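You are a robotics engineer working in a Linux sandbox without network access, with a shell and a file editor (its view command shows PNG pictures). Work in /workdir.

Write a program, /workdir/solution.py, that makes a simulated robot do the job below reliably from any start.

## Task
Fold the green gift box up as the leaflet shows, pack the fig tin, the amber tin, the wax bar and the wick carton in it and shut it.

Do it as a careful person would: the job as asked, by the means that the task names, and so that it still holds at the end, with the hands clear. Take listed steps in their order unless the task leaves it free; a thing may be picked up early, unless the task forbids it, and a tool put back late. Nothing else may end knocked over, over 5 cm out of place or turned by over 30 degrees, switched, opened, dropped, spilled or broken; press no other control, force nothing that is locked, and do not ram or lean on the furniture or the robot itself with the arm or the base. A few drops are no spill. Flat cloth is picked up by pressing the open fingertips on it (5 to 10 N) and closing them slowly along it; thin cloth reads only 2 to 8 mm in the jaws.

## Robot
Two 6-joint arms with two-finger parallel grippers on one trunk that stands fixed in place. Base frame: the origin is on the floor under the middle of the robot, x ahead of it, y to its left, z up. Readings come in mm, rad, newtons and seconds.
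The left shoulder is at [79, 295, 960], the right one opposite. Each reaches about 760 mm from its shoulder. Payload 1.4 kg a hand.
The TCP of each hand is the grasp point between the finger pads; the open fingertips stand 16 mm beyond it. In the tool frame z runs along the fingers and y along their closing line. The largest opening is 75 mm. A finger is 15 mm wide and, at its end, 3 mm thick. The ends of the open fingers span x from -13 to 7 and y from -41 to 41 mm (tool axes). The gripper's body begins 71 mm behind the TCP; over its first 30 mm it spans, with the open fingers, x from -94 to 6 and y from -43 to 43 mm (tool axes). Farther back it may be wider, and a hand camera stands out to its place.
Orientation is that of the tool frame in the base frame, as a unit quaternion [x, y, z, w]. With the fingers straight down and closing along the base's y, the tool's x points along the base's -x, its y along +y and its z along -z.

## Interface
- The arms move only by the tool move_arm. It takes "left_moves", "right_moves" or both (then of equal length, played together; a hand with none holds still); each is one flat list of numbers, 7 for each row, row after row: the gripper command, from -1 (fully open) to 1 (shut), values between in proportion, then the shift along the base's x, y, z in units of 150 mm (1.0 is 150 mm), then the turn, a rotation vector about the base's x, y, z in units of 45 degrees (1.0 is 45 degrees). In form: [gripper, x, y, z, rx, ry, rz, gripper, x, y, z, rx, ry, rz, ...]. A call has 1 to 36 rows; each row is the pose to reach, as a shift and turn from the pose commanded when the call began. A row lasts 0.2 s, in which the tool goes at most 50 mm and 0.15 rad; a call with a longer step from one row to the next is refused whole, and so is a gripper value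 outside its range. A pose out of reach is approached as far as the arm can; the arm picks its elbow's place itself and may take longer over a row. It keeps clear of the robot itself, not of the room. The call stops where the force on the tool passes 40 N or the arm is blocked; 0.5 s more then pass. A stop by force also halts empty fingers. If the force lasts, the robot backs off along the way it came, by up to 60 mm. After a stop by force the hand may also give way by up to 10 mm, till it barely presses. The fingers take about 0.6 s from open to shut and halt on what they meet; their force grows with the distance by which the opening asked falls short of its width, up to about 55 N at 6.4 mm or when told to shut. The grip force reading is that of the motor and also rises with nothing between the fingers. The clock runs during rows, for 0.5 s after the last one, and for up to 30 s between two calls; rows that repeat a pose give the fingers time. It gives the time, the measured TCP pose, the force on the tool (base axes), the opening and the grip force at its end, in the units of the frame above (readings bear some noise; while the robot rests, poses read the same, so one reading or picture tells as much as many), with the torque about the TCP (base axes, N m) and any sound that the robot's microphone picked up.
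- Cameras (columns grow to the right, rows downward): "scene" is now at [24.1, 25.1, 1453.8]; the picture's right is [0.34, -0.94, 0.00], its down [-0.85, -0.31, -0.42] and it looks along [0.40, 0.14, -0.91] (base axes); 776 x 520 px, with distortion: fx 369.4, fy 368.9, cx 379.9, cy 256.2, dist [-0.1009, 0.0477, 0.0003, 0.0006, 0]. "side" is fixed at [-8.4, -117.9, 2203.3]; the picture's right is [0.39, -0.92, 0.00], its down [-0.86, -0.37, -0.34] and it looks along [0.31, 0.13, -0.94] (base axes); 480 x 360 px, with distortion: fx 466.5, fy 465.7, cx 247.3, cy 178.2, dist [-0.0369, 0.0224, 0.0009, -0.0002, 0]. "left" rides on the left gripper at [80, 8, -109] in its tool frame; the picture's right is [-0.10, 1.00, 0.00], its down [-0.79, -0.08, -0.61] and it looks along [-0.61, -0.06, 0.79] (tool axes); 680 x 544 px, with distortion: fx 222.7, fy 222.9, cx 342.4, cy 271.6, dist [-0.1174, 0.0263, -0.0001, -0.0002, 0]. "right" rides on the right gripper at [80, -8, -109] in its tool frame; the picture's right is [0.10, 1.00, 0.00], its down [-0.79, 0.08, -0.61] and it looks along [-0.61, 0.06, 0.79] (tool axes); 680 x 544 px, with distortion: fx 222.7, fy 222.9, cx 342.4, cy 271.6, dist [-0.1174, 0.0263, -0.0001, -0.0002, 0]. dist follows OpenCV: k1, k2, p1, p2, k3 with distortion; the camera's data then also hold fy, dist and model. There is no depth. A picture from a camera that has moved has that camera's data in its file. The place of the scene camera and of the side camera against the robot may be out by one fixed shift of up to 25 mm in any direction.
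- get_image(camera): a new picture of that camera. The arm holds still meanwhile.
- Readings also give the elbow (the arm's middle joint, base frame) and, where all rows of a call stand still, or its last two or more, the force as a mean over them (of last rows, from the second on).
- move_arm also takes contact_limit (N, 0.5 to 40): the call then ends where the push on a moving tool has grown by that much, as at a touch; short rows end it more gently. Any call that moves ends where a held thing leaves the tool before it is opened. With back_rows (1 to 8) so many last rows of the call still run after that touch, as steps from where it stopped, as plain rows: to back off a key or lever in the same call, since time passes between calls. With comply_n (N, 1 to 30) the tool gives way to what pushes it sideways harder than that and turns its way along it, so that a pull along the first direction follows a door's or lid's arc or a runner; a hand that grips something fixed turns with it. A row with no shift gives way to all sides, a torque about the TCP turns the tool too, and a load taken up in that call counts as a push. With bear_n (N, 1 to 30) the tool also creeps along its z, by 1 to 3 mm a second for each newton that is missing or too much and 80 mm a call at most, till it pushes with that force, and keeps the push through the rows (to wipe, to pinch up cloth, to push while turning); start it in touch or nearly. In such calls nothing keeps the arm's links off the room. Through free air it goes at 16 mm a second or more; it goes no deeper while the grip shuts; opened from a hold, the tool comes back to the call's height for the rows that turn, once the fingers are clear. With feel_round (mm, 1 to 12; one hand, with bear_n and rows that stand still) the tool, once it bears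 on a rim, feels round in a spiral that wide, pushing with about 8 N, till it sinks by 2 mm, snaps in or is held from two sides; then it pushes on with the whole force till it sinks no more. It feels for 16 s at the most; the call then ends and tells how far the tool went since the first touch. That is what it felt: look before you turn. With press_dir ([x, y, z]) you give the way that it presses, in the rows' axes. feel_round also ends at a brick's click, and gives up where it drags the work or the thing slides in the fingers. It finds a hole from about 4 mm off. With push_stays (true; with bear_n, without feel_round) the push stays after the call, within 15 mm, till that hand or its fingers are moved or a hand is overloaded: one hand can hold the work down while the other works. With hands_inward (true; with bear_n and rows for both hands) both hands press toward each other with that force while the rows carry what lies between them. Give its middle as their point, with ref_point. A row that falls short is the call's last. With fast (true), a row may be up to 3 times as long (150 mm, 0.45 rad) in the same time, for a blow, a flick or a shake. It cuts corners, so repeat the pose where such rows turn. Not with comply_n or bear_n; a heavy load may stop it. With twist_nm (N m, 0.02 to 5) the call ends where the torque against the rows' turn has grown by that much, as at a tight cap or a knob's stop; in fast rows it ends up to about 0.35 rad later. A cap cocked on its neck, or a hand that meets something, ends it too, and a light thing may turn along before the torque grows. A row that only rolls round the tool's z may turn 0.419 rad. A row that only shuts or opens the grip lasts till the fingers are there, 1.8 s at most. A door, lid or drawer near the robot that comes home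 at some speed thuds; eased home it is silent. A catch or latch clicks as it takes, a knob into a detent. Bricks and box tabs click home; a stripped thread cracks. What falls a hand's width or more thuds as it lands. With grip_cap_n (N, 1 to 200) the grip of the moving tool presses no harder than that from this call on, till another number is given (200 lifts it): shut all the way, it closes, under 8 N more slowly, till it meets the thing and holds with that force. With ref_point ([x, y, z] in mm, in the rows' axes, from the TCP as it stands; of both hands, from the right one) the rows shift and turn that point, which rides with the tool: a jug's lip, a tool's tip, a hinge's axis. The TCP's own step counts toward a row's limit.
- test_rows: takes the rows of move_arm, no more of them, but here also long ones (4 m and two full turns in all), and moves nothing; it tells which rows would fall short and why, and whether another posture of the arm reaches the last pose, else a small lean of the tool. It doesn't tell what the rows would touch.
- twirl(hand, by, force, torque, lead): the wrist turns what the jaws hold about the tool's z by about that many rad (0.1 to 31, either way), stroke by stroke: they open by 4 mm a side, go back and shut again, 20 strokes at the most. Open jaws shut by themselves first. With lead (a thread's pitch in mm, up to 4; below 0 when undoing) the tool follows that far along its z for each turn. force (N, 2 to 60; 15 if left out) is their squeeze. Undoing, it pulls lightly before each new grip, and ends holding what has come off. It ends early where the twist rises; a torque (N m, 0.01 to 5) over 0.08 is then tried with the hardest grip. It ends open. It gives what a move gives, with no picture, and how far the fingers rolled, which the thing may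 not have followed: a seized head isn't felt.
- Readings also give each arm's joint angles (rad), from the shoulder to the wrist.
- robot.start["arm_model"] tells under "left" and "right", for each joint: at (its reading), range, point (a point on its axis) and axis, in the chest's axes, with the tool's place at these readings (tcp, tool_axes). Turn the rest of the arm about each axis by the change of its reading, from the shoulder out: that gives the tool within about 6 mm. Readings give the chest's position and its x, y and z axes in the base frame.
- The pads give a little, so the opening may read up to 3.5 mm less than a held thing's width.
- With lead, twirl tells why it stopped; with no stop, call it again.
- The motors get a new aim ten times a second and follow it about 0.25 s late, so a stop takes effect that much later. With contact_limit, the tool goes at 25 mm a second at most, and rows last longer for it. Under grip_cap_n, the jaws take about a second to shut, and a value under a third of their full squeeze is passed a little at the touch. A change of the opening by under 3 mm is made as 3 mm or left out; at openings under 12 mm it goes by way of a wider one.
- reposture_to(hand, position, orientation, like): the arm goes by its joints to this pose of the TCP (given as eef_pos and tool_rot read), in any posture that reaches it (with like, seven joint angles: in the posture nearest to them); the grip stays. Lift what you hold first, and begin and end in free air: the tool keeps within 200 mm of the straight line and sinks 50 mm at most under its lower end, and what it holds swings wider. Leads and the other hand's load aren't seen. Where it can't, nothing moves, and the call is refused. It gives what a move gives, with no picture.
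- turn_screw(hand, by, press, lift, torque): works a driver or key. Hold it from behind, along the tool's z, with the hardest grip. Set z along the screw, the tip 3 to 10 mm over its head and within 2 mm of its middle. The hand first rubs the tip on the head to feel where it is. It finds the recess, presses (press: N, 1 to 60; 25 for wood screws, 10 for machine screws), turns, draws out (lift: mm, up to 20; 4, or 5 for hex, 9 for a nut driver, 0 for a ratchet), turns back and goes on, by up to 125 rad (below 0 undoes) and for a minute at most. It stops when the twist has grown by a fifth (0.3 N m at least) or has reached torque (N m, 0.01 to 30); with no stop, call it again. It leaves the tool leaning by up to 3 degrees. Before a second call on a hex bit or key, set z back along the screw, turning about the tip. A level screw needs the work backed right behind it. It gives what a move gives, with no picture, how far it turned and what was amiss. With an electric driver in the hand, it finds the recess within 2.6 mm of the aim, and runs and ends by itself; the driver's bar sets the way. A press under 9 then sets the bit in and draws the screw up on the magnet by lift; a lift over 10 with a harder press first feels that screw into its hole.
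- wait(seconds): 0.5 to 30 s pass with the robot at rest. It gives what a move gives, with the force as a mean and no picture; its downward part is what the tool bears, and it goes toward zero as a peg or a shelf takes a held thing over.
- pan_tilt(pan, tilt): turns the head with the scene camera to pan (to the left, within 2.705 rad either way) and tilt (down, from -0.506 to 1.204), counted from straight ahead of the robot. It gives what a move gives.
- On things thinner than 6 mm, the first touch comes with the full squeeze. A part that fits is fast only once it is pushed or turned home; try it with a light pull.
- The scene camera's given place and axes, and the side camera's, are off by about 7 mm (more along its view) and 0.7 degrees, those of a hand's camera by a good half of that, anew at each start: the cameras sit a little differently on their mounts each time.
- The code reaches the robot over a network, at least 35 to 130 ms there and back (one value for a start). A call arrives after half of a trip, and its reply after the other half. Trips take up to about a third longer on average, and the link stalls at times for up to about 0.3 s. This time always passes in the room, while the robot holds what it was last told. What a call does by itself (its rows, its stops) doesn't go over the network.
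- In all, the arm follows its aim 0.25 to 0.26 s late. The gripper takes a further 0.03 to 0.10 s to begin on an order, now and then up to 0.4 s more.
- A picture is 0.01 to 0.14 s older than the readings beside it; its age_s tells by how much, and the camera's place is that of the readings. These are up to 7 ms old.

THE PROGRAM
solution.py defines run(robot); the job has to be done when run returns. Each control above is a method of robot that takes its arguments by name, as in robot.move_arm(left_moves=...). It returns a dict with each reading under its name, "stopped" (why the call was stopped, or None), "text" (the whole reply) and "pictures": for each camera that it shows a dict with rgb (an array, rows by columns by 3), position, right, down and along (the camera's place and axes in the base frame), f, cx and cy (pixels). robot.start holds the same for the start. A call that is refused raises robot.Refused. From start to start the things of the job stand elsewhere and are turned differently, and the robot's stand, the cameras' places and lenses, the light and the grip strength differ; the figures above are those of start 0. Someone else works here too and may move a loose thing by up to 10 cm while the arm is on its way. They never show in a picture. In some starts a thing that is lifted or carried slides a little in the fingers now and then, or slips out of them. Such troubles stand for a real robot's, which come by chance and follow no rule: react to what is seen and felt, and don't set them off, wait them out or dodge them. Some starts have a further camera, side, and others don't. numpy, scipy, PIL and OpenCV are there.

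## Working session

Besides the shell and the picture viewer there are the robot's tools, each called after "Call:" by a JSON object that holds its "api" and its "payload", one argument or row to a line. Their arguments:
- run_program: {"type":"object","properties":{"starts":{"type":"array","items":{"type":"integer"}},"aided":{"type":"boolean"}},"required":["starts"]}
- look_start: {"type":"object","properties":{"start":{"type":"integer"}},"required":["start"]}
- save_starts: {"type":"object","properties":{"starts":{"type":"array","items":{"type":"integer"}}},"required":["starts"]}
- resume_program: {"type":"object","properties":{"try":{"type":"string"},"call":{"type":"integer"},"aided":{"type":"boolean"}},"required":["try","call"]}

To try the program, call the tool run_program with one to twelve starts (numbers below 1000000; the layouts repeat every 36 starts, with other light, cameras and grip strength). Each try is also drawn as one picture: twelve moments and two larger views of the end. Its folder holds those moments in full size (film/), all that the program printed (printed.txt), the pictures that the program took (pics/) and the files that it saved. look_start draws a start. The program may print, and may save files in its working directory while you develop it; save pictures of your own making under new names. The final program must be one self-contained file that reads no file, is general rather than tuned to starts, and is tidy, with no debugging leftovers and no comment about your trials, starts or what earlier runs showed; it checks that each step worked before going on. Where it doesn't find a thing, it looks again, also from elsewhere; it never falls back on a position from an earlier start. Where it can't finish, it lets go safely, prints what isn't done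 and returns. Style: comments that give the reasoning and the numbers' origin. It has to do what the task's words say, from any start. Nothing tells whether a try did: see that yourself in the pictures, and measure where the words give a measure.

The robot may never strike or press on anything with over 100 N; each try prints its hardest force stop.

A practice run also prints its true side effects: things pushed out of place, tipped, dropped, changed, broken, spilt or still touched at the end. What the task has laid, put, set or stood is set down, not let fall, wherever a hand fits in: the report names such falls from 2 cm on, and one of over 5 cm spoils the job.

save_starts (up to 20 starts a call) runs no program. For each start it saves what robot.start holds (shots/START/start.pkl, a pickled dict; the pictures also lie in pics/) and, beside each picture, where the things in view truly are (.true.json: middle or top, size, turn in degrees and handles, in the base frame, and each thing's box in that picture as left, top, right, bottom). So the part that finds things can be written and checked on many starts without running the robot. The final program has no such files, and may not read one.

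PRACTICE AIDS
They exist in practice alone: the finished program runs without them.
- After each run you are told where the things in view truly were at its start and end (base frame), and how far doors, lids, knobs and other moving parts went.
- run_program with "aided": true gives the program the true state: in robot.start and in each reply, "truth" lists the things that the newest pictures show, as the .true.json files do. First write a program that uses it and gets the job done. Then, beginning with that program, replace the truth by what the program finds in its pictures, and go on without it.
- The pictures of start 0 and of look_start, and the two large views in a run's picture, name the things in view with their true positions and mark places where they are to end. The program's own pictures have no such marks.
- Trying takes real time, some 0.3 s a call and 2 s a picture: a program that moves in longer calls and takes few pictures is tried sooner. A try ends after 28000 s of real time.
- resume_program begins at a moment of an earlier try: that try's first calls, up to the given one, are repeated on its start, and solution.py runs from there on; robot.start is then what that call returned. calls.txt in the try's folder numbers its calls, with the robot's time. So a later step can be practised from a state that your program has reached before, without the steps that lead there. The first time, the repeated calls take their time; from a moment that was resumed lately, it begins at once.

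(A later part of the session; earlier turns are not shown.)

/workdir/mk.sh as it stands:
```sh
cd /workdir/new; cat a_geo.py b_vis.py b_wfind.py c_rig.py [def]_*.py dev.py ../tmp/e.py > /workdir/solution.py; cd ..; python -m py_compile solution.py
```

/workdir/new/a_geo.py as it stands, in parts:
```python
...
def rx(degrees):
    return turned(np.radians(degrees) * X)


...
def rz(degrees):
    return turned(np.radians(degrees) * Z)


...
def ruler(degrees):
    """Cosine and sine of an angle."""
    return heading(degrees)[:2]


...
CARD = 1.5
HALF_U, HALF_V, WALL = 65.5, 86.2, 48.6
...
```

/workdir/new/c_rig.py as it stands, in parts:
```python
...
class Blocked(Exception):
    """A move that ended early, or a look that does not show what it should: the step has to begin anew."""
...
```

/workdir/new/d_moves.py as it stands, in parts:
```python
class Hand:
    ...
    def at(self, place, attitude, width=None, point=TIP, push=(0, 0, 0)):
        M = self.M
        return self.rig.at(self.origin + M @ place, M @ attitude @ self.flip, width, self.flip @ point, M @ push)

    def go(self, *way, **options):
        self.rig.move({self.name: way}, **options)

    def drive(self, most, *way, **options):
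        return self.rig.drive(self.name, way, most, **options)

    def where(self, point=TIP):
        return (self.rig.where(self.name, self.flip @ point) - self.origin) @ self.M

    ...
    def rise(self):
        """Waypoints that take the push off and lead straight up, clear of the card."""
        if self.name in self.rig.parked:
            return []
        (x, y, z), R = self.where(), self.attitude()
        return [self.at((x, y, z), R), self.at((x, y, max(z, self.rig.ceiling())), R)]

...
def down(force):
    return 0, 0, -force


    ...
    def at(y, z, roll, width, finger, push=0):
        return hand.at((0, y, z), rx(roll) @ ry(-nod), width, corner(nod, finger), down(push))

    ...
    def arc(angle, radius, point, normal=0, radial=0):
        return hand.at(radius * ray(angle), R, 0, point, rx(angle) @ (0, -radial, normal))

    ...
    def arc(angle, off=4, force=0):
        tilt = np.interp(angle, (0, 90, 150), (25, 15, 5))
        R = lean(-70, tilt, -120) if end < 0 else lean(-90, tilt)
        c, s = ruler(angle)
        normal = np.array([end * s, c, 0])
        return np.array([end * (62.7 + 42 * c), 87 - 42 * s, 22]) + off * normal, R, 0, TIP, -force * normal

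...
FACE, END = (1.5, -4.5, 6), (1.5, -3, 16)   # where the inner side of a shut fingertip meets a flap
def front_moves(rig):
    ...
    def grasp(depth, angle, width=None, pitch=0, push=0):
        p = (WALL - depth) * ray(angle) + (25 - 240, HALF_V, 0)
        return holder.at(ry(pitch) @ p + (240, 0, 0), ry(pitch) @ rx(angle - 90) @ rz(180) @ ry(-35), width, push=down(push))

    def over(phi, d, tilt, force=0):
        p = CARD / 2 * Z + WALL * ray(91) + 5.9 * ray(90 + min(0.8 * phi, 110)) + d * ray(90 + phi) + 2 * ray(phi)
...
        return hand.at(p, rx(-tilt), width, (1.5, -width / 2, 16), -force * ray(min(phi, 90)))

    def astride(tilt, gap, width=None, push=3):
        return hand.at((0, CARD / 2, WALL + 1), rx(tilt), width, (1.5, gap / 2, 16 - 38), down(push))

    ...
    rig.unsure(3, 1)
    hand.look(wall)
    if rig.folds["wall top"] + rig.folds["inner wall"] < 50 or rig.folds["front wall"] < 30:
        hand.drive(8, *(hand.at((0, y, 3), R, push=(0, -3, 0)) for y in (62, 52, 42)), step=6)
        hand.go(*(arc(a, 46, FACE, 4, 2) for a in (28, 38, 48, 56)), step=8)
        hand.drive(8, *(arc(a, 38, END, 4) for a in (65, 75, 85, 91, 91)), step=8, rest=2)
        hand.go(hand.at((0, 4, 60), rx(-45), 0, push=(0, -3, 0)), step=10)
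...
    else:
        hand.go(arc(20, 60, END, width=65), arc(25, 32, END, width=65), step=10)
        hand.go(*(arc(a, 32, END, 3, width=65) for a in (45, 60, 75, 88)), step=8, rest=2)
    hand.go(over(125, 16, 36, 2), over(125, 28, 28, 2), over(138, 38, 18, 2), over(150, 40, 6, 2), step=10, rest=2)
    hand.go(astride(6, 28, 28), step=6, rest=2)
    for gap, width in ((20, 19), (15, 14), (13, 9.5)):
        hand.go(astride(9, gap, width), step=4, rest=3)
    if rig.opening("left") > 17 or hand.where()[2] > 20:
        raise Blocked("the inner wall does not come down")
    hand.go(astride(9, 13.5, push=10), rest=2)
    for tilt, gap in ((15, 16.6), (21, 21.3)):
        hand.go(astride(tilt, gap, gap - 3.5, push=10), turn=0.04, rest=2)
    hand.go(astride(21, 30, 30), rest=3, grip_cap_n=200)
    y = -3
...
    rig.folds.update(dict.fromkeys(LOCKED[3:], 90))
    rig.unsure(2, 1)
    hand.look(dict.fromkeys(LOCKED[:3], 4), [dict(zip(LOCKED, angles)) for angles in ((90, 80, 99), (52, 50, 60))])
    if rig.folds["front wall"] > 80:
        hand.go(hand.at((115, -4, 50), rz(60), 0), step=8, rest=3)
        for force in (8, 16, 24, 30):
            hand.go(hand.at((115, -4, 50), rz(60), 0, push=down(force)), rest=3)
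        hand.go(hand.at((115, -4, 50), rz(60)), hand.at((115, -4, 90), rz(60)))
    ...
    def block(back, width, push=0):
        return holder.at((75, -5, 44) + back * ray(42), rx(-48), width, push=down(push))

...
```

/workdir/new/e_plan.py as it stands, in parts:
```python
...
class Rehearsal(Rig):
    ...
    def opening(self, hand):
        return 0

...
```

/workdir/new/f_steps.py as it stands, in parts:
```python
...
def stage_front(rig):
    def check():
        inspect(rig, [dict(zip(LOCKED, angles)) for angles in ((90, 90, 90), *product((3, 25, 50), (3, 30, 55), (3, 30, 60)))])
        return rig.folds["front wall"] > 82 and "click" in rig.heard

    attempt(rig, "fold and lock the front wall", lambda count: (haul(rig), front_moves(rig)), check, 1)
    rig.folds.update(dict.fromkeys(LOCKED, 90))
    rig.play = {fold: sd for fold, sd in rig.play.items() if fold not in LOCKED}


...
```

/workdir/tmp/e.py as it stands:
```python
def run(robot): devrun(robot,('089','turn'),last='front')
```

```bash
cd /workdir; python - <<'E'
import sys; sys.path.insert(0,'tmp'); from ed import *
f='d_moves'
sub(f,"""for phi in (100, 110, 120)), step=10, rest=2)
""","""for phi in (100, 110, 120)), step=10, rest=2)
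        for width in (20, 17, 14, 11):
            p, R, _, wrench = over(130, 10, 40, 12)
            hand.go((p, R, width, wrench), rest=3)
""")
block(f,"    hand.go(astride(9, 13.5, push=10), rest=2)","    hand.go(hand.at((0, y, 25)","""    hand.go(astride(6, 15, 15), rest=3)
    y = -3
""")
sub(f,"""((20, 19), (15, 14), (13, 9.5)):
        hand.go(astride(9, gap, width)""","""((20, 19), (15, 14), (11.5, 10.5)):
        hand.go(astride(6, gap, width)""")
E
sh mk.sh
```

```text
(no output)
```

Call:
{"api": "resume_program", "payload": {
  "try": "089_start13",
  "call": 153,
  "aided": true
}}

```text
start 13: the program ran to its end; ended at 406 s after 60 calls; force stops 0; side effects: none; picture: runs/096_start13/film.png
truly, at the start (base frame, mm): green gift box middle [398.0, -27.0, 741.0], turned -88.0 degrees; fig tin middle [269.0, -210.0, 749.0], turned -6.0 degrees; green gift box inside top [400.0, -27.0, 742.0], turned -88.0 degrees; amber tin middle [400.0, -235.0, 749.0], turned 120.0 degrees; wax bar middle [327.0, 194.0, 749.0], turned -88.0 degrees; wick carton middle [246.0, 240.0, 749.0], turned -96.0 degrees; green gift box right side middle [403.0, -138.0, 741.0], turned to -0.0 degrees (shut 90.0, open 0.0); green gift box right front ear middle [311.0, -141.0, 741.0], turned to -0.0 degrees (shut 90.0, open 0.0); green gift box left side middle [394.0, 83.0, 741.0], turned to -0.0 degrees (shut 90.0, open 0.0); green gift box left front ear middle [302.0, 80.0, 741.0], turned to -0.0 degrees (shut 90.0, open 0.0); green gift box right back ear middle [492.0, -134.0, 741.0], turned to 0.0 degrees (shut 90.0, open 0.0); green gift box front wall middle [308.0, -31.0, 741.0], turned to -0.0 degrees (shut 90.0, open 0.0);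 green gift box left back ear middle [483.0, 87.0, 741.0], turned to 0.0 degrees (shut 90.0, open 0.0); green gift box wall top middle [281.0, -32.0, 741.0], turned to -0.0 degrees (shut 90.0, open 0.0); green gift box inner wall middle [254.0, -33.0, 741.0], turned to -0.0 degrees (shut 90.0, open 0.0); green gift box back wall middle [488.0, -24.0, 741.0], turned to -0.0 degrees (shut 90.0, open 0.0)
truly, at the end (base frame, mm): green gift box middle [398.0, 15.0, 741.0], turned -180.0 degrees; fig tin middle [253.0, -260.0, 749.0], turned -161.0 degrees; green gift box inside top [398.0, 13.0, 743.0], turned -180.0 degrees; amber tin middle [332.0, -322.0, 749.0], turned 15.0 degrees; wax bar middle [319.0, 341.0, 749.0], turned 45.0 degrees; wick carton middle [246.0, 240.0, 749.0], turned -96.0 degrees; green gift box lid flap middle [400.0, -242.0, 741.0], turned to -0.0 degrees (shut 90.0, open 0.0); green gift box lid middle [399.0, -161.0, 741.0], turned to -0.1 degrees (shut 90.0, open 0.0); green gift box right lid wing middle [299.0, -164.0, 741.0], turned to 0.5 degrees (shut 90.0, open 0.0); green gift box wall top middle [398.0, 78.0, 790.0], turned to 88.3 degrees (shut 90.0, open 0.0); green gift box front wall middle [398.0, 81.0, 766.0], turned to 89.4 degrees (shut 90.0, open 0.0); green gift box inner wall middle [398.0, 74.0, 766.0], turned to 90.8 degrees (shut 90.0, open 0.0); green gift box left lid wing middle [500.0, -163.0, 742.0], turned to 0.8 degrees (shut 90.0, open 0.0); green gift box back wall middle [399.0, -75.0, 741.0], turned to 0.1 degrees (shut 90.0, open 0.0); green gift box right back ear middle [339.0, -47.0, 765.0], turned to 92.7 degrees (shut 90.0, open 0.0); green gift box left back ear middle [458.0, -47.0, 766.0],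 turned to 91.6 degrees (shut 90.0, open 0.0)
truly, parts that move: green gift box right side turns from 90 (shut) to 0 (open) degrees: -0 at the start, -0 to 91.8 on the way, 91.6 at the end; green gift box right front ear turns from 90 (shut) to 0 (open) degrees: -0 at the start, -0 to 92.1 on the way, 89.6 at the end; green gift box left side turns from 90 (shut) to 0 (open) degrees: -0 at the start, -0 to 89.2 on the way, 89.2 at the end; green gift box left front ear turns from 90 (shut) to 0 (open) degrees: -0 at the start, -0 to 91.8 on the way, 89.6 at the end; green gift box right back ear turns from 90 (shut) to 0 (open) degrees: 0 at the start, 0 to 92.8 on the way, 92.7 at the end; green gift box front wall turns from 90 (shut) to 0 (open) degrees: -0 at the start, -0 to 90.6 on the way, 89.4 at the end; green gift box left back ear turns from 90 (shut) to 0 (open) degrees: 0 at the start, 0 to 91.7 on the way, 91.6 at the end; green gift box wall top turns from 90 (shut) to 0 (open) degrees: -0 at the start, -0 to 101 on the way, 88.3 at the end
```

```bash
cd /workdir; ./F 096 27 52
```

```text
184  l [-59 -60 39] is [-58 -61 41] F [-2 -2 10] w26.8 g1  iw=14 wt=73
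185  l [-58 -60 38] is [-57 -61 41] F [-3 -0 12] w24.5 g5  
    STOP 186 row 3 (left hand): the held thing left the tool; the comman
187  l [-58 -60 36] is [-58 -62 33] F [-3 1 14] w20.3 g8  iw=26 wt=101
188  l [-58 -60 36] is [-58 -62 32] F [-3 -0 14] w18.4 g12  iw=36
189  l [-58 -60 36] is [-58 -62 32] F [-4 0 15] w18.1 g32  iw=39 lfe=90 rfe=90
190  l [-58 -60 36] is [-58 -62 32] F [-4 0 16] w17.7 g58  
191  l [-52 -60 12] is [-51 -61 11] F [-3 -3 4] w29.4 g1  iw=50
192  l [-56 -60 10] is [-55 -61 8] F [-4 -2 4] w26.8 g6  iw=59 wt=99
    STOP 193 row 3 (left hand): the held thing left the tool; the comman
194  l [-60 -60 11] is [-59 -60 8] F [2 2 1] w17.9 g8  iw=92 lfe=92 rfe=92 wt=77 BOX[398 12 741 -90 0]
    STOP 195 row 2 (left hand): the held thing left the tool; the comman
196  l [-63 -60 11] is [-63 -59 9] F [3 3 -0] w12.5 g4  iw=105 wt=71
    STOP 197 row 3 (left hand): the held thing left the tool; the comman
198  l [-65 -60 11] is [-65 -59 8] F [1 3 -0] w10.8 g1  lfe=90 rfe=90 wt=75
199  l [-63 -60 11] is [-64 -61 8] F [-3 -2 0] w14.8 g0  iw=103
200  l [-62 55 70] is [-67 52 70] F [-2 -2 -0] ['the right forearm leant on something, up to 5 N'] wt=77
   look 201 l  135/149 [2 -7 -1] box [385 16] -89 off [-14 3 -1] 0.7 wt=82(77) iw=99(102) fw=91(90) 
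202  l [-62 55 50] is [-65 54 49] F [-1 -2 1]  iw=101
    SOUND 203 heard: click, click
203  l [-62 55 50] is [-65 54 48] F [1 2 9] ['heard: click, click'] iw=96 wt=83
204  l [-62 55 50] is [-65 54 46] F [-1 -2 15]  
205  l [-62 55 50] is [-65 52 43] F [-0 0 22]  iw=93 wt=86
206  l [-62 55 50] is [-64 50 41] F [0 2 27]  iw=91 wt=88
207  l [-62 55 90] is [-62 56 89] F [-1 -0 -2]  
208  l [-209 -24 116] is [-210 -23 116] F [0 4 0]  l=-0
```

```bash
cd /workdir; sed -n '/^def front_moves/,/^LOCKED/p' new/d_moves.py | sed -n '18,80p'
```

```text
        return hand.at((0, CARD / 2, WALL + 1), rx(tilt), width, (1.5, gap / 2, 16 - 38), down(push))

    holder.go(*holder.rise(), grasp(-35, rig.folds["right side"], 40))
    holder.look()
    holder.go(grasp(28, rig.folds["right side"]), step=15)
    holder.grip(0)
    holder.go(grasp(28, rig.folds["right side"]), rest=3)
    holder.go(grasp(28, 94))
    rig.folds["right side"] = 92
    rig.unsure(3, 1)
    hand.go(*hand.rise(), hand.at((0, length + 15, 75), R, 0), hand.at((0, length + 15, 25), R))
    hand.go(hand.at((0, length + 11, 7), R), step=15)
    hand.look()
    if rig.folds["front wall"] < 15:
        holder.go(grasp(28, 94, pitch=6), step=10)
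        hand.go(hand.at((0, length - 20, 4), R), step=8)
        rig.folds.update({"front wall": 12, "wall top": 5, "inner wall": 5})
    rig.move({"right": [grasp(28, 94), grasp(28, 94, push=12)], "left": [hand.at((0, length - 26, 5), R, push=(0, -1, -1))]}, step=8)
    rig.unsure(3, 1)
    hand.look(wall)
    if rig.folds["wall top"] + rig.folds["inner wall"] < 50 or rig.folds["front wall"] < 30:
        hand.drive(8, *(hand.at((0, y, 3), R, push=(0, -3, 0)) for y in (62, 52, 42)), step=6)
        hand.go(*(arc(a, 46, FACE, 4, 2) for a in (28, 38, 48, 56)), step=8)
        hand.drive(8, *(arc(a, 38, END, 4) for a in (65, 75, 85, 91, 91)), step=8, rest=2)
        hand.go(hand.at((0, 4, 60), rx(-45), 0, push=(0, -3, 0)), step=10)
        hand.drive(14, *(over(phi, max(10, 22 - phi / 5), 45, 5 + phi / 25) for phi in (0, 15, 30, 45, 60, 75, 90)), step=10, rest=2)
        hand.drive(14, *(over(phi, 10, 40, 8) for phi in (100, 110, 120)), step=10, rest=2)
        for width in (20, 17, 14, 11):
            p, R, _, wrench = over(130, 10, 40, 12)
            hand.go((p, R, width, wrench), rest=3)
    else:
        hand.go(arc(20, 60, END, width=65), arc(25, 32, END, width=65), step=10)
        hand.go(*(arc(a, 32, END, 3, width=65) for a in (45, 60, 75, 88)), step=8, rest=2)
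    hand.go(over(125, 16, 36, 2), over(125, 28, 28, 2), over(138, 38, 18, 2), over(150, 40, 6, 2), step=10, rest=2)
    hand.go(astride(6, 28, 28), step=6, rest=2)
    for gap, width in ((20, 19), (15, 14), (11.5, 10.5)):
        hand.go(astride(6, gap, width), step=4, rest=3)
    if rig.opening("left") > 17 or hand.where()[2] > 20:
        raise Blocked("the inner wall does not come down")
    hand.go(astride(6, 15, 15), rest=3)
    y = -3
    hand.go(hand.at((0, y, 25), rx(0), 60), hand.at((0, y, 70), rx(0), 60), hand.at((80, y, 70), rz(20), 10), hand.at((115, y, 70), rz(60), 0))
    rig.folds.update(dict.fromkeys(LOCKED[3:], 90))
    rig.unsure(2, 1)
    hand.look(dict.fromkeys(LOCKED[:3], 4), [dict(zip(LOCKED, angles)) for angles in ((90, 80, 99), (52, 50, 60))])
    if rig.folds["front wall"] > 80:
        hand.go(hand.at((115, -4, 50), rz(60), 0), step=8, rest=3)
        for force in (8, 16, 24, 30):
            hand.go(hand.at((115, -4, 50), rz(60), 0, push=down(force)), rest=3)
        hand.go(hand.at((115, -4, 50), rz(60)), hand.at((115, -4, 90), rz(60)))
    hand.park()
    holder.go(grasp(28, 90))
    holder.grip(40)
    holder.go(grasp(28, 90), grasp(28, 90), grasp(-35, 90), step=15)


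LOCKED = ["front wall", "wall top", "inner wall", "left side", "right side", "left front ear", "right front ear"]
```

```bash
cd /workdir; python - <<'E'
import sys; sys.path.insert(0,'tmp'); from ed import *
f='d_moves'
block(f,"        hand.drive(14, *(over(phi, 10, 40, 8) for phi in (100","    hand.go(astride(6, 28, 28)","""    else:
        hand.go(arc(20, 60, END, width=65), arc(25, 32, END, width=65), step=10)
        hand.go(*(arc(a, 32, END, 3, width=65) for a in (45, 60, 75, 88)), step=8, rest=2)
    hand.drive(14, *(over(phi, 10, 40, 8) for phi in (100, 110, 120)), step=10, rest=2)
    for phi, tilt, force, width in ((130, 40, 11, 20), (140, 35, 9, 17), (148, 30, 7, 13)):
        hand.go(over(phi, 10, tilt, force, width), rest=3)
    hand.go(over(135, 16, 30, 2), over(135, 28, 24, 2), over(142, 38, 16, 2), over(150, 40, 6, 2), step=10, rest=2)
    if getattr(rig, "sabotage", 0):
        rig.sabotage = 0
        raise Blocked("test")
""")
sub(f,"def over(phi, d, tilt, force=0):","def over(phi, d, tilt, force=0, width=None):")
sub(f,"        width = (np.interp(phi, (0, 60, 100, 125), (25, 14, 6, 1)) - p[1]) / ruler(tilt)[0]\n        return hand.at(p, rx(-tilt), width, (1.5, -width / 2, 16),",
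"        span = (np.interp(phi, (0, 60, 100, 125), (25, 14, 6, 1)) - p[1]) / ruler(tilt)[0]\n        return hand.at(p, rx(-tilt), width or span, (1.5, -span / 2, 16),")
sub(f,"""    y = -3
    hand.go(hand.at((0, y, 25), rx(0), 60), hand.at((0, y, 70), rx(0), 60), hand.at((80, y, 70), rz(20), 10), hand.at((115, y, 70), rz(60), 0))""",
"""    hand.go(hand.at((0, -3, 25), rx(0), 60), hand.at((0, -3, 70), rx(0), 75), hand.at((80, -3, 70), rz(20), 10), hand.at((115, -3, 70), rz(60), 0))""")
sub('f_steps','front_moves(rig)), check, 1)','front_moves(rig)), check, 3)')
E
echo "def run(robot): DevRig.sabotage=1; devrun(robot,('089','turn'),last='front')" > tmp/e.py; sh mk.sh
```

```text
(no output)
```

Call:
{"api": "resume_program", "payload": {
  "try": "089_start13",
  "call": 153,
  "aided": true
}}

```text
start 13: the program ran to its end; ended at 509 s after 123 calls; force stops 0; side effects: none; picture: runs/097_start13/film.png
truly, at the start (base frame, mm): green gift box middle [398.0, -27.0, 741.0], turned -88.0 degrees; fig tin middle [269.0, -210.0, 749.0], turned -6.0 degrees; green gift box inside top [400.0, -27.0, 742.0], turned -88.0 degrees; amber tin middle [400.0, -235.0, 749.0], turned 120.0 degrees; wax bar middle [327.0, 194.0, 749.0], turned -88.0 degrees; wick carton middle [246.0, 240.0, 749.0], turned -96.0 degrees; green gift box right side middle [403.0, -138.0, 741.0], turned to -0.0 degrees (shut 90.0, open 0.0); green gift box right front ear middle [311.0, -141.0, 741.0], turned to -0.0 degrees (shut 90.0, open 0.0); green gift box left side middle [394.0, 83.0, 741.0], turned to -0.0 degrees (shut 90.0, open 0.0); green gift box left front ear middle [302.0, 80.0, 741.0], turned to -0.0 degrees (shut 90.0, open 0.0); green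 gift box right back ear middle [492.0, -134.0, 741.0], turned to 0.0 degrees (shut 90.0, open 0.0); green gift box front wall middle [308.0, -31.0, 741.0], turned to -0.0 degrees (shut 90.0, open 0.0); green gift box left back ear middle [483.0, 87.0, 741.0], turned to 0.0 degrees (shut 90.0, open 0.0); green gift box wall top middle [281.0, -32.0, 741.0], turned to -0.0 degrees (shut 90.0, open 0.0); green gift box inner wall middle [254.0, -33.0, 741.0], turned to -0.0 degrees (shut 90.0, open 0.0); green gift box back wall middle [488.0, -24.0, 741.0], turned to -0.0 degrees (shut 90.0, open 0.0)
truly, at the end (base frame, mm): green gift box middle [402.0, 16.0, 741.0], turned -179.0 degrees; fig tin middle [253.0, -260.0, 749.0], turned -161.0 degrees; green gift box inside top [402.0, 14.0, 743.0], turned -179.0 degrees; amber tin middle [332.0, -322.0, 749.0], turned 15.0 degrees; wax bar middle [319.0, 341.0, 749.0], turned 45.0 degrees; wick carton middle [246.0, 240.0, 749.0], turned -96.0 degrees; green gift box lid flap middle [405.0, -241.0, 741.0], turned to -0.0 degrees (shut 90.0, open 0.0); green gift box lid middle [404.0, -160.0, 741.0], turned to -0.2 degrees (shut 90.0, open 0.0); green gift box right lid wing middle [304.0, -164.0, 741.0], turned to 0.5 degrees (shut 90.0, open 0.0); green gift box wall top middle [401.0, 79.0, 790.0], turned to 90.0 degrees (shut 90.0, open 0.0); green gift box front wall middle [401.0, 82.0, 766.0], turned to 89.4 degrees (shut 90.0, open 0.0); green gift box inner wall middle [401.0, 75.0, 766.0], turned to 89.1 degrees (shut 90.0, open 0.0); green gift box left lid wing middle [505.0, -161.0, 742.0], turned to 0.9 degrees (shut 90.0, open 0.0); green gift box back wall middle [403.0, -74.0, 741.0], turned to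 0.1 degrees (shut 90.0, open 0.0); green gift box right back ear middle [344.0, -49.0, 765.0], turned to 88.4 degrees (shut 90.0, open 0.0); green gift box left back ear middle [462.0, -45.0, 766.0], turned to 91.5 degrees (shut 90.0, open 0.0)
truly, parts that move: green gift box right side turns from 90 (shut) to 0 (open) degrees: -0 at the start, -0 to 91.8 on the way, 91.6 at the end; green gift box right front ear turns from 90 (shut) to 0 (open) degrees: -0 at the start, -0 to 92.2 on the way, 89.6 at the end; green gift box left side turns from 90 (shut) to 0 (open) degrees: -0 at the start, -0 to 90.5 on the way, 89.3 at the end; green gift box left front ear turns from 90 (shut) to 0 (open) degrees: -0 at the start, -0 to 95.4 on the way, 89.6 at the end; green gift box right back ear turns from 90 (shut) to 0 (open) degrees: 0 at the start, 0 to 92.8 on the way, 88.4 at the end; green gift box front wall turns from 90 (shut) to 0 (open) degrees: -0 at the start, -0 to 90.6 on the way, 89.4 at the end; green gift box left back ear turns from 90 (shut) to 0 (open) degrees: 0 at the start, 0 to 91.7 on the way, 91.5 at the end; green gift box wall top turns from 90 (shut) to 0 (open) degrees: -0 at the start, -0 to 99.6 on the way, 90 at the end
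fold and lock the front wall: test
```

```bash
cd /workdir; ./T 097 "^ . 185" "^END" 100 110 | grep -v " r \[" | head -60
```

```text
187  l [-58 -60 36] is [-59 -61 40] F [-6 -1 17] w18.2 g8  iw=31 wt=75 BOX[398 13 741 -89 0]
188  l [-59 -60 36] is [-59 -61 41] F [-6 -1 11] w17.7 g4  iw=33
    STOP 189 row 3 (left hand): the held thing left the tool; the comman
190  l [-59 -60 36] is [-60 -60 41] F [-3 2 7] w12.3 g11  iw=30 wt=100
191  l [-52 -60 12] is [-51 -60 14] F [-3 -3 5] w29.1 g1  iw=47 lfe=90
BLOCKED test
192  l [-51 -60 14] is [-50 -61 15] F [-1 -0 -1] w74.9 g0  iw=23 wt=91
194  l [-210 -21 116] is [-210 -20 117] F [0 -3 0] w74.7 g0  fw=52
   look 196 s  462/508  box [382 15] -89 off [-16 2 -2] 0.0 fw=51(52) iw=17(21) wt=63(55) OFF
  => fold and lock the front wall False | rs=87 rfe=91 ls=89 lfe=90 rbe=88 fw=52 lbe=92 wt=55 iw=21
TRY fold and lock the front wall 1 call 196
   look 198 r  136/198 [-1 -1 -1] box [382 14] -89 off [-16 1 -2] -0.0 wt=63(55) OFF
202  l [-181 -60 25] is [-183 -60 21] F [1 -1 2]  
203  l [-177 -60 7] is [-177 -61 5] F [-1 1 2]  
   look 204 l  203/251 [0 -4 -0] box [383 13] -90 off [-16 -2 -3] 0.1 tilt 1 wt=63(55) OFF
205  l [-140 -60 5] is [-139 -61 3] F [-1 -2 1]  
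   look 206 l  217/233 [1 1 0] box [384 15] -89 off [-15 1 -1] -0.3 fw=52(52) iw=15(21) wt=59(55) OFF
207  l [-71 -60 32] is [-83 -62 32] F [-10 -4 8] w65.0 g0  fw=91 lfe=92 wt=67
208  l [-43 -60 50] is [-42 -61 50] F [-4 -3 0] w65.4 g1  fw=85 wt=56
209  l [-60 -60 41] is [-60 -60 34] F [4 1 5] w30.0 g2  fw=87 iw=34 wt=80
210  l [-59 -60 39] is [-59 -60 35] F [-1 -2 3] w27.4 g2  iw=37 lfe=90 wt=82
    STOP 211 row 3 (left hand): the held thing left the tool; the comman
212  l [-58 -60 38] is [-59 -60 34] F [0 0 1] w23.6 g6  iw=46 wt=84
    STOP 213 row 3 (left hand): the held thing left the tool; the comman
214  l [-58 -60 36] is [-60 -61 31] F [1 2 13] w19.2 g52  iw=58 rfe=90 wt=86
215  l [-59 -60 36] is [-60 -61 32] F [-2 -0 5] w18.4 g13  
216  l [-59 -60 36] is [-61 -60 33] F [-0 1 5] w15.8 g28  iw=65 wt=88
217  l [-52 -60 12] is [-53 -61 10] F [-3 -3 3] w29.3 g2  iw=62
218  l [-56 -60 10] is [-56 -62 7] F [-4 -3 2] w28.1 g2  fw=90 iw=75 lfe=92 rfe=92 wt=84
    STOP 219 row 4 (left hand): the held thing left the tool; the comman
220  l [-60 -60 11] is [-62 -60 8] F [2 1 -0] w19.0 g5  iw=91 wt=78
    STOP 221 row 3 (left hand): the held thing left the tool; the comman
222  l [-63 -60 11] is [-65 -59 8] F [2 1 -1] w13.7 g1  iw=104 lfe=90 rfe=90 wt=72 BOX[401 14 741 -89 0]
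223  l [-65 -60 11] is [-66 -58 8] F [1 1 0] w9.1 g17  iw=109
224  l [-63 -60 11] is [-63 -60 9] F [-3 -3 0] w15.2 g0  iw=104
225  l [-62 55 70] is [-64 54 69] F [-1 -2 0]  
   look 226 l  130/151 [2 -8 -1] box [388 17] -89 off [-14 3 -1] -0.1 fw=90(90) iw=99(104) wt=82(72) OFF
227  l [-61 55 50] is [-61 55 52] F [-0 -2 1]  fw=52 iw=61 wt=55
228  l [-61 55 50] is [-62 55 47] F [1 3 10]  iw=63 ls=90 wt=57
229  l [-61 55 50] is [-61 53 45] F [-1 -2 15]  lfe=91
230  l [-61 55 50] is [-61 52 43] F [-0 1 22]  iw=66 lfe=93 wt=55
231  l [-61 55 50] is [-61 49 38] F [-0 1 27]  iw=67 lfe=94 wt=53
232  l [-61 55 90] is [-61 55 89] F [-1 2 -1]  iw=60 lfe=92 ls=89
233  l [-208 -26 116] is [-212 -28 114] F [1 -0 -0]  
   look 237 s  419/479  box [386 15] -89 off [-14 2 -1] -0.0 fw=49(52) iw=34(60) wt=59(53) OFF
  => fold and lock the front wall False | rs=87 rfe=90 ls=89 lfe=92 rbe=88 fw=52 lbe=92 wt=53 iw=60
TRY fold and lock the front wall 2 call 237
   look 239 r  128/202 [-0 0 0] box [386 15] -89 off [-14 2 -1] -0.1 iw=34(60) wt=59(53) OFF
243  l [-181 -60 25] is [-180 -61 23] F [1 0 1]  
244  l [-177 -60 7] is [-177 -62 5] F [-0 0 1]  
   look 245 l  195/244 [-3 1 -1] box [387 13] -90 off [-15 -2 -4] 0.4 tilt 1 iw=34(60) wt=59(53) OFF
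246  l [-140 -60 5] is [-139 -63 3] F [-1 2 2]  
   look 247 l  253/268 [1 2 1] box [386 15] -89 off [-15 1 -1] 0.3 fw=53(51) iw=43(60) wt=67(53) OFF
248  l [-71 -60 32] is [-71 -59 31] F [-2 -3 2] w65.2 g0  fw=59 lfe=95 wt=56
249  l [-43 -60 50] is [-42 -59 50] F [-3 -2 0] w65.4 g0  fw=84 lfe=92 wt=55
250  l [-60 -60 41] is [-64 -62 34] F [3 0 4] w29.8 g1  fw=80 iw=64 lfe=89 wt=59
251  l [-59 -60 39] is [-62 -62 36] F [-0 -2 2] w27.0 g1  
252  l [-58 -60 38] is [-61 -62 36] F [-1 -3 2] w23.4 g8  fw=82 iw=86 wt=44
    STOP 253 row 4 (left hand): the held thing left the tool; the comman
254  l [-58 -60 36] is [-61 -63 30] F [0 -2 11] w20.7 g7  fw=86 iw=96 wt=47
```

```bash
cd /workdir; ./T 097 "^ . 255" "^END" 100 100 | grep -v " r \[" | head -24; awk '/^ . 182/,/^ . 187/' runs/097_start13/log.txt | cut -c1-100
```

```text
255  l [-59 -60 36] is [-61 -62 33] F [-0 0 5] w18.4 g14  iw=101
256  l [-59 -60 36] is [-61 -62 33] F [1 0 3] w15.8 g26  fw=88 iw=107
257  l [-52 -60 12] is [-53 -62 8] F [-3 -3 2] w28.7 g0  iw=86 wt=68
258  l [-56 -60 10] is [-58 -62 4] F [-4 -3 2] w27.9 g0  iw=91 wt=70
259  l [-60 -60 11] is [-63 -59 4] F [3 4 -1] w19.2 g2  fw=90 iw=100
260  l [-63 -60 11] is [-64 -60 4] F [2 3 -0] w14.2 g0  iw=108
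261  l [-65 -60 11] is [-66 -60 4] F [2 3 -1] w10.4 g1  BOX[403 13 741 -89 0]
262  l [-63 -60 11] is [-64 -62 4] F [-2 -1 0] w15.4 g0  iw=106 wt=72
263  l [-62 55 70] is [-62 53 68] F [-0 -1 0]  
   look 264 l  127/151 [1 -6 -1] box [389 16] -89 off [-14 3 -1] -0.0 fw=91(90) iw=99(105) wt=82(74)
265  l [-61 55 50] is [-60 53 50] F [-1 -3 2]  iw=104 wt=75
    SOUND 266 heard: click, click
266  l [-61 55 50] is [-61 53 47] F [1 3 11] ['heard: click, click'] iw=95 wt=84
267  l [-61 55 50] is [-60 52 46] F [1 3 17]  
268  l [-61 55 50] is [-59 49 42] F [-0 1 23]  iw=90 wt=90
269  l [-61 55 50] is [-60 47 38] F [-0 1 27]  
270  l [-61 55 90] is [-62 50 85] F [1 0 -2]  
271  l [-209 -27 116] is [-210 -28 112] F [0 2 -1]  
   look 275 s  386/405  box [388 17] -89 off [-14 1 -1] -0.1 fw=88(89) iw=90(89) wt=91(90) 
  => fold and lock the front wall True | rs=92 rfe=90 ls=89 lfe=90 rbe=88 fw=89 lbe=92 wt=90 iw=89
SAVED front at call 275
END OK
 . 182  l [-61 -60 41] is [-60 -61 44] F [-2 1 8] w35.0 g2  wt=54
 . 183  l [-60 -60 41] is [-58 -61 43] F [-2 -0 5] w29.4 g2  iw=11 wt=68
 . 184  l [-59 -60 39] is [-58 -60 41] F [-2 -1 10] w26.8 g2  iw=14 wt=73
 . 185  l [-58 -60 38] is [-57 -60 41] F [-4 -2 12] w24.9 g7  
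    STOP 186 row 3 (left hand): the held thing left the tool; the comman
 . 187  l [-58 -60 36] is [-59 -61 40] F [-6 -1 17] w18.2 g8  iw=31 wt=75 BOX[398 13 741 -89 0]
```

```bash
cd /workdir; python - <<'E'
import sys; sys.path.insert(0,'tmp'); from ed import *
f='d_moves'
block(f,"    def astride","    holder.go(*holder.rise(), grasp(-35","""    def astride(tilt, depth, width, push=3):
        return hand.at((0, CARD / 2, WALL + 1), rx(tilt), width, (1.5, width / 2, 16 - depth), down(push))

""")
block(f,"    hand.go(astride(6, 28, 28)","    hand.go(hand.at((0, -3, 25)","""    for tilt, depth, width in ((4, 38, 28), (4, 38, 19), (2, 36, 12.5)):
        hand.go(astride(tilt, depth, width), step=4, rest=3)
    if rig.opening("left") > 16 or hand.where()[2] > 20:
        raise Blocked("the inner wall does not come down")
    for tilt, depth in ((6, 38), (9, 40), (6, 43), (2, 46)):
        hand.go(astride(tilt, depth, 12.5, 8), turn=0.012, rest=2)
    hand.go(astride(2, 42, 20), rest=3)
""")
E
echo "def run(robot): devrun(robot,('089','turn'),last='front')" > tmp/e.py; sh mk.sh
```

```text
(no output)
```

Call:
{"api": "resume_program", "payload": {
  "try": "089_start13",
  "call": 153,
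  "aided": true
}}

```text
start 13: the program ran to its end; ended at 410 s after 62 calls; force stops 0; side effects: none; picture: runs/098_start13/film.png
truly, at the start (base frame, mm): green gift box middle [398.0, -27.0, 741.0], turned -88.0 degrees; fig tin middle [269.0, -210.0, 749.0], turned -6.0 degrees; green gift box inside top [400.0, -27.0, 742.0], turned -88.0 degrees; amber tin middle [400.0, -235.0, 749.0], turned 120.0 degrees; wax bar middle [327.0, 194.0, 749.0], turned -88.0 degrees; wick carton middle [246.0, 240.0, 749.0], turned -96.0 degrees; green gift box right side middle [403.0, -138.0, 741.0], turned to -0.0 degrees (shut 90.0, open 0.0); green gift box right front ear middle [311.0, -141.0, 741.0], turned to -0.0 degrees (shut 90.0, open 0.0); green gift box left side middle [394.0, 83.0, 741.0], turned to -0.0 degrees (shut 90.0, open 0.0); green gift box left front ear middle [302.0, 80.0, 741.0], turned to -0.0 degrees (shut 90.0, open 0.0); green gift box right back ear middle [492.0, -134.0, 741.0], turned to 0.0 degrees (shut 90.0, open 0.0); green gift box front wall middle [308.0, -31.0, 741.0], turned to -0.0 degrees (shut 90.0, open 0.0); green gift box left back ear middle [483.0, 87.0, 741.0], turned to 0.0 degrees (shut 90.0, open 0.0); green gift box wall top middle [281.0, -32.0, 741.0], turned to -0.0 degrees (shut 90.0, open 0.0); green gift box inner wall middle [254.0, -33.0, 741.0], turned to -0.0 degrees (shut 90.0, open 0.0); green gift box back wall middle [488.0, -24.0, 741.0], turned to -0.0 degrees (shut 90.0, open 0.0)
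truly, at the end (base frame, mm): green gift box middle [399.0, 16.0, 741.0], turned -179.0 degrees; fig tin middle [253.0, -260.0, 749.0], turned -161.0 degrees; green gift box inside top [399.0, 14.0, 743.0], turned -179.0 degrees; amber tin middle [332.0, -322.0, 749.0], turned 15.0 degrees; wax bar middle [319.0, 341.0, 749.0], turned 45.0 degrees; wick carton middle [246.0, 240.0, 749.0], turned -96.0 degrees; green gift box lid flap middle [403.0, -241.0, 741.0], turned to 0.0 degrees (shut 90.0, open 0.0); green gift box lid middle [402.0, -160.0, 741.0], turned to 0.0 degrees (shut 90.0, open 0.0); green gift box right lid wing middle [301.0, -165.0, 741.0], turned to 0.5 degrees (shut 90.0, open 0.0); green gift box wall top middle [398.0, 79.0, 790.0], turned to 89.9 degrees (shut 90.0, open 0.0); green gift box front wall middle [398.0, 81.0, 766.0], turned to 89.4 degrees (shut 90.0, open 0.0); green gift box inner wall middle [398.0, 75.0, 766.0], turned to 89.2 degrees (shut 90.0, open 0.0); green gift box left lid wing middle [502.0, -161.0, 742.0], turned to 0.9 degrees (shut 90.0, open 0.0); green gift box back wall middle [400.0, -74.0, 741.0], turned to -0.0 degrees (shut 90.0, open 0.0); green gift box right back ear middle [341.0, -47.0, 765.0], turned to 92.7 degrees (shut 90.0, open 0.0); green gift box left back ear middle [460.0, -45.0, 766.0], turned to 91.6 degrees (shut 90.0, open 0.0)
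truly, parts that move: green gift box right side turns from 90 (shut) to 0 (open) degrees: -0 at the start, -0 to 91.8 on the way, 91.6 at the end; green gift box right front ear turns from 90 (shut) to 0 (open) degrees: -0 at the start, -0 to 92 on the way, 89.6 at the end; green gift box left side turns from 90 (shut) to 0 (open) degrees: -0 at the start, -0 to 89.3 on the way, 89.3 at the end; green gift box left front ear turns from 90 (shut) to 0 (open) degrees: -0 at the start, -0 to 91.4 on the way, 89.6 at the end; green gift box right back ear turns from 90 (shut) to 0 (open) degrees: 0 at the start, 0 to 92.8 on the way, 92.7 at the end; green gift box front wall turns from 90 (shut) to 0 (open) degrees: -0 at the start, -0 to 90.6 on the way, 89.4 at the end; green gift box left back ear turns from 90 (shut) to 0 (open) degrees: 0 at the start, 0 to 91.7 on the way, 91.6 at the end; green gift box wall top turns from 90 (shut) to 0 (open) degrees: -0 at the start, -0 to 99 on the way, 89.9 at the end
```

```bash
cd /workdir; ./F 098 28 52
```

```text
    STOP 185 row 2 (left hand): the held thing left the tool; the comman
186  l [-58 -60 38] is [-58 -60 40] F [-6 -0 13] w22.8 g4  iw=24 wt=76
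187  l [-58 -60 36] is [-58 -61 39] F [-6 -0 16] w20.7 g11  fw=89 iw=33
    STOP 188 row 2 (left hand): the held thing left the tool; the comman
189  l [-59 -60 36] is [-60 -60 38] F [-2 1 9] w16.0 g7  wt=98
    STOP 190 row 4 (left hand): the held thing left the tool; the comman
191  l [-59 -60 36] is [-61 -60 38] F [-4 2 10] w12.2 g55  iw=54 lfe=90 rfe=90
192  l [-52 -60 12] is [-52 -60 13] F [-3 -3 4] w28.3 g1  iw=52 BOX[399 15 741 -89 0]
193  l [-55 -60 11] is [-55 -61 10] F [-3 -1 3] w28.3 g1  iw=57
    STOP 194 row 3 (left hand): the held thing left the tool; the comman
195  l [-59 -60 11] is [-60 -59 10] F [3 3 1] w18.2 g1  iw=88 lfe=91 rfe=92 wt=80
196  l [-61 -60 13] is [-64 -61 8] F [3 3 -1] w12.9 g0  iw=101 lfe=90 rfe=90
197  l [-64 -60 11] is [-66 -63 3] F [-3 -2 4] w12.7 g0  
198  l [-66 -60 9] is [-66 -63 4] F [-6 -4 6] w11.6 g16  fw=90
199  l [-65 -60 6] is [-67 -61 3] F [2 3 4] w13.7 g0  iw=99
200  l [-62 -60 3] is [-66 -61 3] F [2 3 5] w13.7 g0  
201  l [-58 -60 7] is [-59 -61 5] F [-1 -1 -0] w19.6 g0  wt=81
202  l [-62 55 70] is [-68 50 67] F [-0 -1 -1]  iw=98
   look 203 l  130/148 [3 -7 -1] box [385 17] -89 off [-14 2 -1] 0.1 wt=82(82) iw=99(98) fw=91(90) 
204  l [-62 55 50] is [-63 54 50] F [-0 -2 2]  
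    SOUND 205 heard: click, click
205  l [-62 55 50] is [-63 53 48] F [0 1 9] ['heard: click, click'] iw=96 wt=83
206  l [-62 55 50] is [-63 53 46] F [-1 -2 15]  
207  l [-62 55 50] is [-63 52 44] F [-1 -1 21]  iw=90 wt=89
208  l [-62 55 50] is [-64 49 40] F [-1 -1 27]  
```

```bash
cd /workdir; grep SAVED runs/098_start13/log.txt; python - <<'E'
import sys; sys.path.insert(0,'tmp'); from ed import *
f='d_moves'
sub(f,"astride(tilt, depth, 12.5, 8), turn","astride(tilt, depth, 12.5, 5), turn")
sub(f,"""    if getattr(rig, "sabotage", 0):
        rig.sabotage = 0
        raise Blocked("test")
""","")
sub('f_steps','front_moves(rig)), check, 3)','front_moves(rig)), check, 6)')
E
echo "def run(robot): devrun(robot,('098','front'))" > tmp/e.py; sh mk.sh
```

```text
SAVED front at call 214
```

Call:
{"api": "resume_program", "payload": {
  "try": "098_start13",
  "call": 214,
  "aided": true
}}

```text
start 13: the program ran to its end; ended at 792 s after 222 calls; force stops 1, the hardest at 40 N; side effects: none; picture: runs/099_start13/film.png
truly, at the start (base frame, mm): green gift box middle [398.0, -27.0, 741.0], turned -88.0 degrees; fig tin middle [269.0, -210.0, 749.0], turned -6.0 degrees; green gift box inside top [400.0, -27.0, 742.0], turned -88.0 degrees; amber tin middle [400.0, -235.0, 749.0], turned 120.0 degrees; wax bar middle [327.0, 194.0, 749.0], turned -88.0 degrees; wick carton middle [246.0, 240.0, 749.0], turned -96.0 degrees; green gift box right side middle [403.0, -138.0, 741.0], turned to -0.0 degrees (shut 90.0, open 0.0); green gift box right front ear middle [311.0, -141.0, 741.0], turned to -0.0 degrees (shut 90.0, open 0.0); green gift box left side middle [394.0, 83.0, 741.0], turned to -0.0 degrees (shut 90.0, open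 0.0); green gift box left front ear middle [302.0, 80.0, 741.0], turned to -0.0 degrees (shut 90.0, open 0.0); green gift box right back ear middle [492.0, -134.0, 741.0], turned to 0.0 degrees (shut 90.0, open 0.0); green gift box front wall middle [308.0, -31.0, 741.0], turned to -0.0 degrees (shut 90.0, open 0.0); green gift box left back ear middle [483.0, 87.0, 741.0], turned to 0.0 degrees (shut 90.0, open 0.0); green gift box wall top middle [281.0, -32.0, 741.0], turned to -0.0 degrees (shut 90.0, open 0.0); green gift box inner wall middle [254.0, -33.0, 741.0], turned to -0.0 degrees (shut 90.0, open 0.0); green gift box back wall middle [488.0, -24.0, 741.0], turned to -0.0 degrees (shut 90.0, open 0.0)
truly, at the end (base frame, mm): green gift box middle [402.0, -198.0, 741.0], turned -152.0 degrees; fig tin middle [336.0, -196.0, 752.0], turned -149.0 degrees; green gift box inside top [403.0, -199.0, 742.0], turned -152.0 degrees; amber tin middle [336.0, -195.0, 771.0], turned 125.0 degrees; wax bar middle [437.0, -164.0, 751.0], turned -67.0 degrees; wick carton middle [400.0, -188.0, 751.0], turned -64.0 degrees; green gift box right lid wing middle [367.0, -307.0, 842.0], turned to 88.4 degrees (shut 90.0, open 0.0); green gift box lid flap middle [440.0, -268.0, 904.0], turned to 78.4 degrees (shut 90.0, open 0.0); green gift box lid middle [448.0, -285.0, 839.0], turned to 41.1 degrees (shut 90.0, open 0.0); green gift box right back ear middle [379.0, -281.0, 765.0], turned to 88.9 degrees (shut 90.0, open 0.0); green gift box right side middle [326.0, -238.0, 766.0], turned to 90.3 degrees (shut 90.0, open 0.0); green gift box back wall middle [440.0, -270.0, 759.0], turned to 48.1 degrees (shut 90.0, open 0.0); green gift box left lid wing middle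 [512.0, -231.0, 842.0], turned to 93.0 degrees (shut 90.0, open 0.0); green gift box wall top middle [373.0, -142.0, 790.0], turned to 93.1 degrees (shut 90.0, open 0.0); slat twenty-nine of the second blind middle [112.0, 655.0, 989.0], turned to 0.0 degrees (shut -45.0, open 35.0); slat twenty-eight of the second blind middle [112.0, 655.0, 1035.0], turned to 0.0 degrees (shut -45.0, open 35.0)
truly, parts that move: green gift box right side turns from 90 (shut) to 0 (open) degrees: -0 at the start, -0 to 91.8 on the way, 90.3 at the end; green gift box right front ear turns from 90 (shut) to 0 (open) degrees: -0 at the start, -0 to 92 on the way, 89.6 at the end; green gift box left side turns from 90 (shut) to 0 (open) degrees: -0 at the start, -0 to 90.2 on the way, 90.2 at the end; green gift box left front ear turns from 90 (shut) to 0 (open) degrees: -0 at the start, -0 to 91.4 on the way, 89.6 at the end; green gift box right back ear turns from 90 (shut) to 0 (open) degrees: 0 at the start, 0 to 112 on the way, 88.9 at the end; green gift box front wall turns from 90 (shut) to 0 (open) degrees: -0 at the start, -0 to 90.6 on the way, 89.4 at the end; green gift box left back ear turns from 90 (shut) to 0 (open) degrees: 0 at the start, 0 to 111.8 on the way, 91.5 at the end; green gift box wall top turns from 90 (shut) to 0 (open) degrees: -0 at the start, -0 to 99 on the way, 93.1 at the end
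pack the amber tin: the amber tin is not where it was
shut the lid: stopped in row 3 (right hand): the force on the tool passed its limit at 40 N (the readings are from after the stop); the commanded pose is now the measured one
```

```bash
cd /workdir; ./S 099 170 40
```

```text
== 099_start13
   look 230 s  339/351  box [380 20] -89 off [-13 0 -1] -0.5 l=2(9) bw=34(29) OFF
  => pack the fig tin False | rs=92 rfe=90 ls=89 lfe=90 rbe=92 fw=89 lbe=91 wt=90 iw=90 bw=17 rw=94 lw=95 l=6 f=54
BLOCKED the amber tin is not where it was
  => pack the amber tin False | rs=90 rfe=90 ls=89 lfe=90 rbe=92 fw=89 lbe=91 wt=90 iw=90 bw=16 rw=94 lw=95 l=6 f=54
   look 391 s RAISED 59/349  box [359 18] -89 off [-30 -134 -2] 13.5 bw=90(46) f=90(54) l=90(15) lw=90(95) rw=90(94) OFF
  => shut the lid False | rs=90 rfe=90 ls=90 lfe=90 rbe=93 fw=89 lbe=92 wt=94 iw=85 bw=46 rw=94 lw=95 l=15 f=54
   look 396 l  158/187 [23 -0 0] box [378 152] -103 off [-11 0 -2] 0.4 l=9(15) OFF
    STOP 429 row 3 (right hand): the force on the tool passed its limit 
BLOCKED stopped in row 3 (right hand): the force on the tool passed its limit at 40 N (the readings are from after the stop); the commanded pose is now the measured one
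   look 432 s RAISED 32/404  box [358 23] -89 off [-48 214 -2] -25.8 bw=90(79) f=90(85) l=90(56) lw=90(93) rw=90(88) OFF
   look 435 s RAISED 121/293  box [444 -272] -154 off [42 -74 -2] -92.0 bw=90(48) f=90(78) l=90(41) lw=90(93) rw=90(88) OFF
END Unfinished the box is not in any state that is known
FINAL rs=90 rfe=90 ls=90 lfe=90 rbe=89 fw=89 lbe=92 wt=93 iw=86 bw=48 rw=88 lw=93 l=41 f=78 [-33 -57 11] [-34 -57 30] [-14 47 10] [-10 3 10] calls 436 655s
 back:230 bend:266 wings:297 pack:357
```

```bash
cd /workdir; ./T 099 "SAVED wings" "SAVED pack" 100 150 | grep -E "sight|look|TRY|=>|BOX|STOP|w[2-5][0-9].[0-9] g[1-9][0-9]" | head -50
```

```text
TRY pack the fig tin 0 call 297
   sight 299 fig tin 0.91 [237 -264 112] off [-6 -5] z 749.0 tilt 0
301  r [282 -128 7] is [281 -134 3] F [0 -0 1] w48.3 g11  
302  r [338 -126 25] is [338 -129 23] F [1 2 -2] w48.3 g10  
303  r [338 -126 30] is [339 -130 28] F [-3 -1 -2] w48.3 g10  
304  r [338 -126 6] is [338 -133 3] F [-0 0 4] w48.3 g10  
   sight 307 fig tin 0.82 [235 -318 183] off [-4 -2] z 749.0 tilt 0
  => pack the fig tin False | rs=92 rfe=90 ls=89 lfe=90 rbe=92 fw=89 lbe=91 wt=90 iw=90 bw=17 rw=94 lw=95 l=6 f=54
TRY pack the fig tin 1 call 307
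   sight 309 fig tin 0.93 [234 -320 86] off [-5 -5] z 749.0 tilt 0
311  r [338 -132 7] is [337 -139 2] F [-1 -0 1] w48.3 g16  
312  r [-23 -42 71] is [-20 -44 70] F [0 -1 -0] w48.3 g16  
   look 313 r  112/175 [2 1 -1] box [361 20] -89 off [-11 2 -2] 0.1  
314  r [-23 -42 30] is [-22 -45 29] F [0 0 1] w48.3 g15  
315  r [-23 -42 6] is [-23 -45 7] F [1 -0 3] w48.3 g16  
   sight 318 fig tin 0.95 [313 49 73] off [-4 5] z 752.0 tilt 0
  => pack the fig tin True | rs=90 rfe=90 ls=89 lfe=90 rbe=92 fw=89 lbe=91 wt=90 iw=90 bw=16 rw=94 lw=95 l=6 f=54
TRY pack the amber tin 0 call 318
   sight 320 amber tin 0.97 [384 -336 171] off [-5 -5] z 749.0 tilt 0
   sight 323 amber tin 0.95 [390 -337 93] off [-4 -5] z 749.0 tilt 0
  => pack the amber tin False | rs=90 rfe=90 ls=89 lfe=90 rbe=92 fw=89 lbe=91 wt=90 iw=90 bw=16 rw=94 lw=95 l=6 f=54
TRY pack the amber tin 1 call 323
   sight 325 amber tin 0.96 [390 -337 36] off [-5 -5] z 749.0 tilt 0
327  r [357 22 7] is [357 16 2] F [-0 -2 1] w48.3 g15  
328  r [30 -42 125] is [30 -48 122] F [4 -4 -2] w48.3 g15  
   look 329 r  148/169 [-1 1 0] box [360 19] -89 off [-11 1 -2] 0.1  
330  r [30 -42 30] is [30 -47 25] F [1 -2 2] w48.3 g14  
332  r [30 -42 7] is [27 -45 9] F [0 -1 2] w54.3 g0  rs=90 BOX[370 18 741 -89 0]
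   sight 334 amber tin 0.79 [314 17 58] off [-3 16] z 762.0 tilt 27
  => pack the amber tin True | rs=90 rfe=90 ls=89 lfe=90 rbe=92 fw=89 lbe=91 wt=90 iw=90 bw=16 rw=94 lw=95 l=6 f=54
TRY pack the wax bar 0 call 334
   sight 337 wax bar 0.97 [301 343 46] off [-9 1] z 749.0 tilt 0
340  l [3 49 71] is [3 49 68] F [-2 -1 1] w35.7 g10  
   look 341 l  179/218 [-2 1 0] box [360 19] -89 off [-10 1 -2] -0.3  
   sight 346 wax bar 0.92 [408 6 92] off [2 -12] z 751.0 tilt 0
  => pack the wax bar True | rs=90 rfe=90 ls=89 lfe=90 rbe=92 fw=89 lbe=91 wt=90 iw=90 bw=16 rw=94 lw=95 l=6 f=54
TRY pack the wick carton 0 call 346
   sight 348 wick carton 0.97 [231 242 85] off [-4 1] z 749.0 tilt 0
350  l [-225 -127 7] is [-225 -130 5] F [0 1 1] w29.3 g13  
351  l [3 6 71] is [3 6 69] F [-3 -3 1] w29.3 g13  
   look 352 l  156/185 [1 -0 -0] box [360 19] -89 off [-11 1 -2] 0.7  
353  l [3 7 30] is [4 5 29] F [0 -1 1] w29.3 g13  
354  l [3 7 6] is [4 7 8] F [0 0 2] w29.3 g13  
   sight 357 wick carton 0.91 [366 7 92] off [0 -8] z 751.0 tilt 0
  => pack the wick carton True | rs=90 rfe=90 ls=89 lfe=90 rbe=92 fw=89 lbe=91 wt=90 iw=90 bw=16 rw=94 lw=95 l=6 f=54
```

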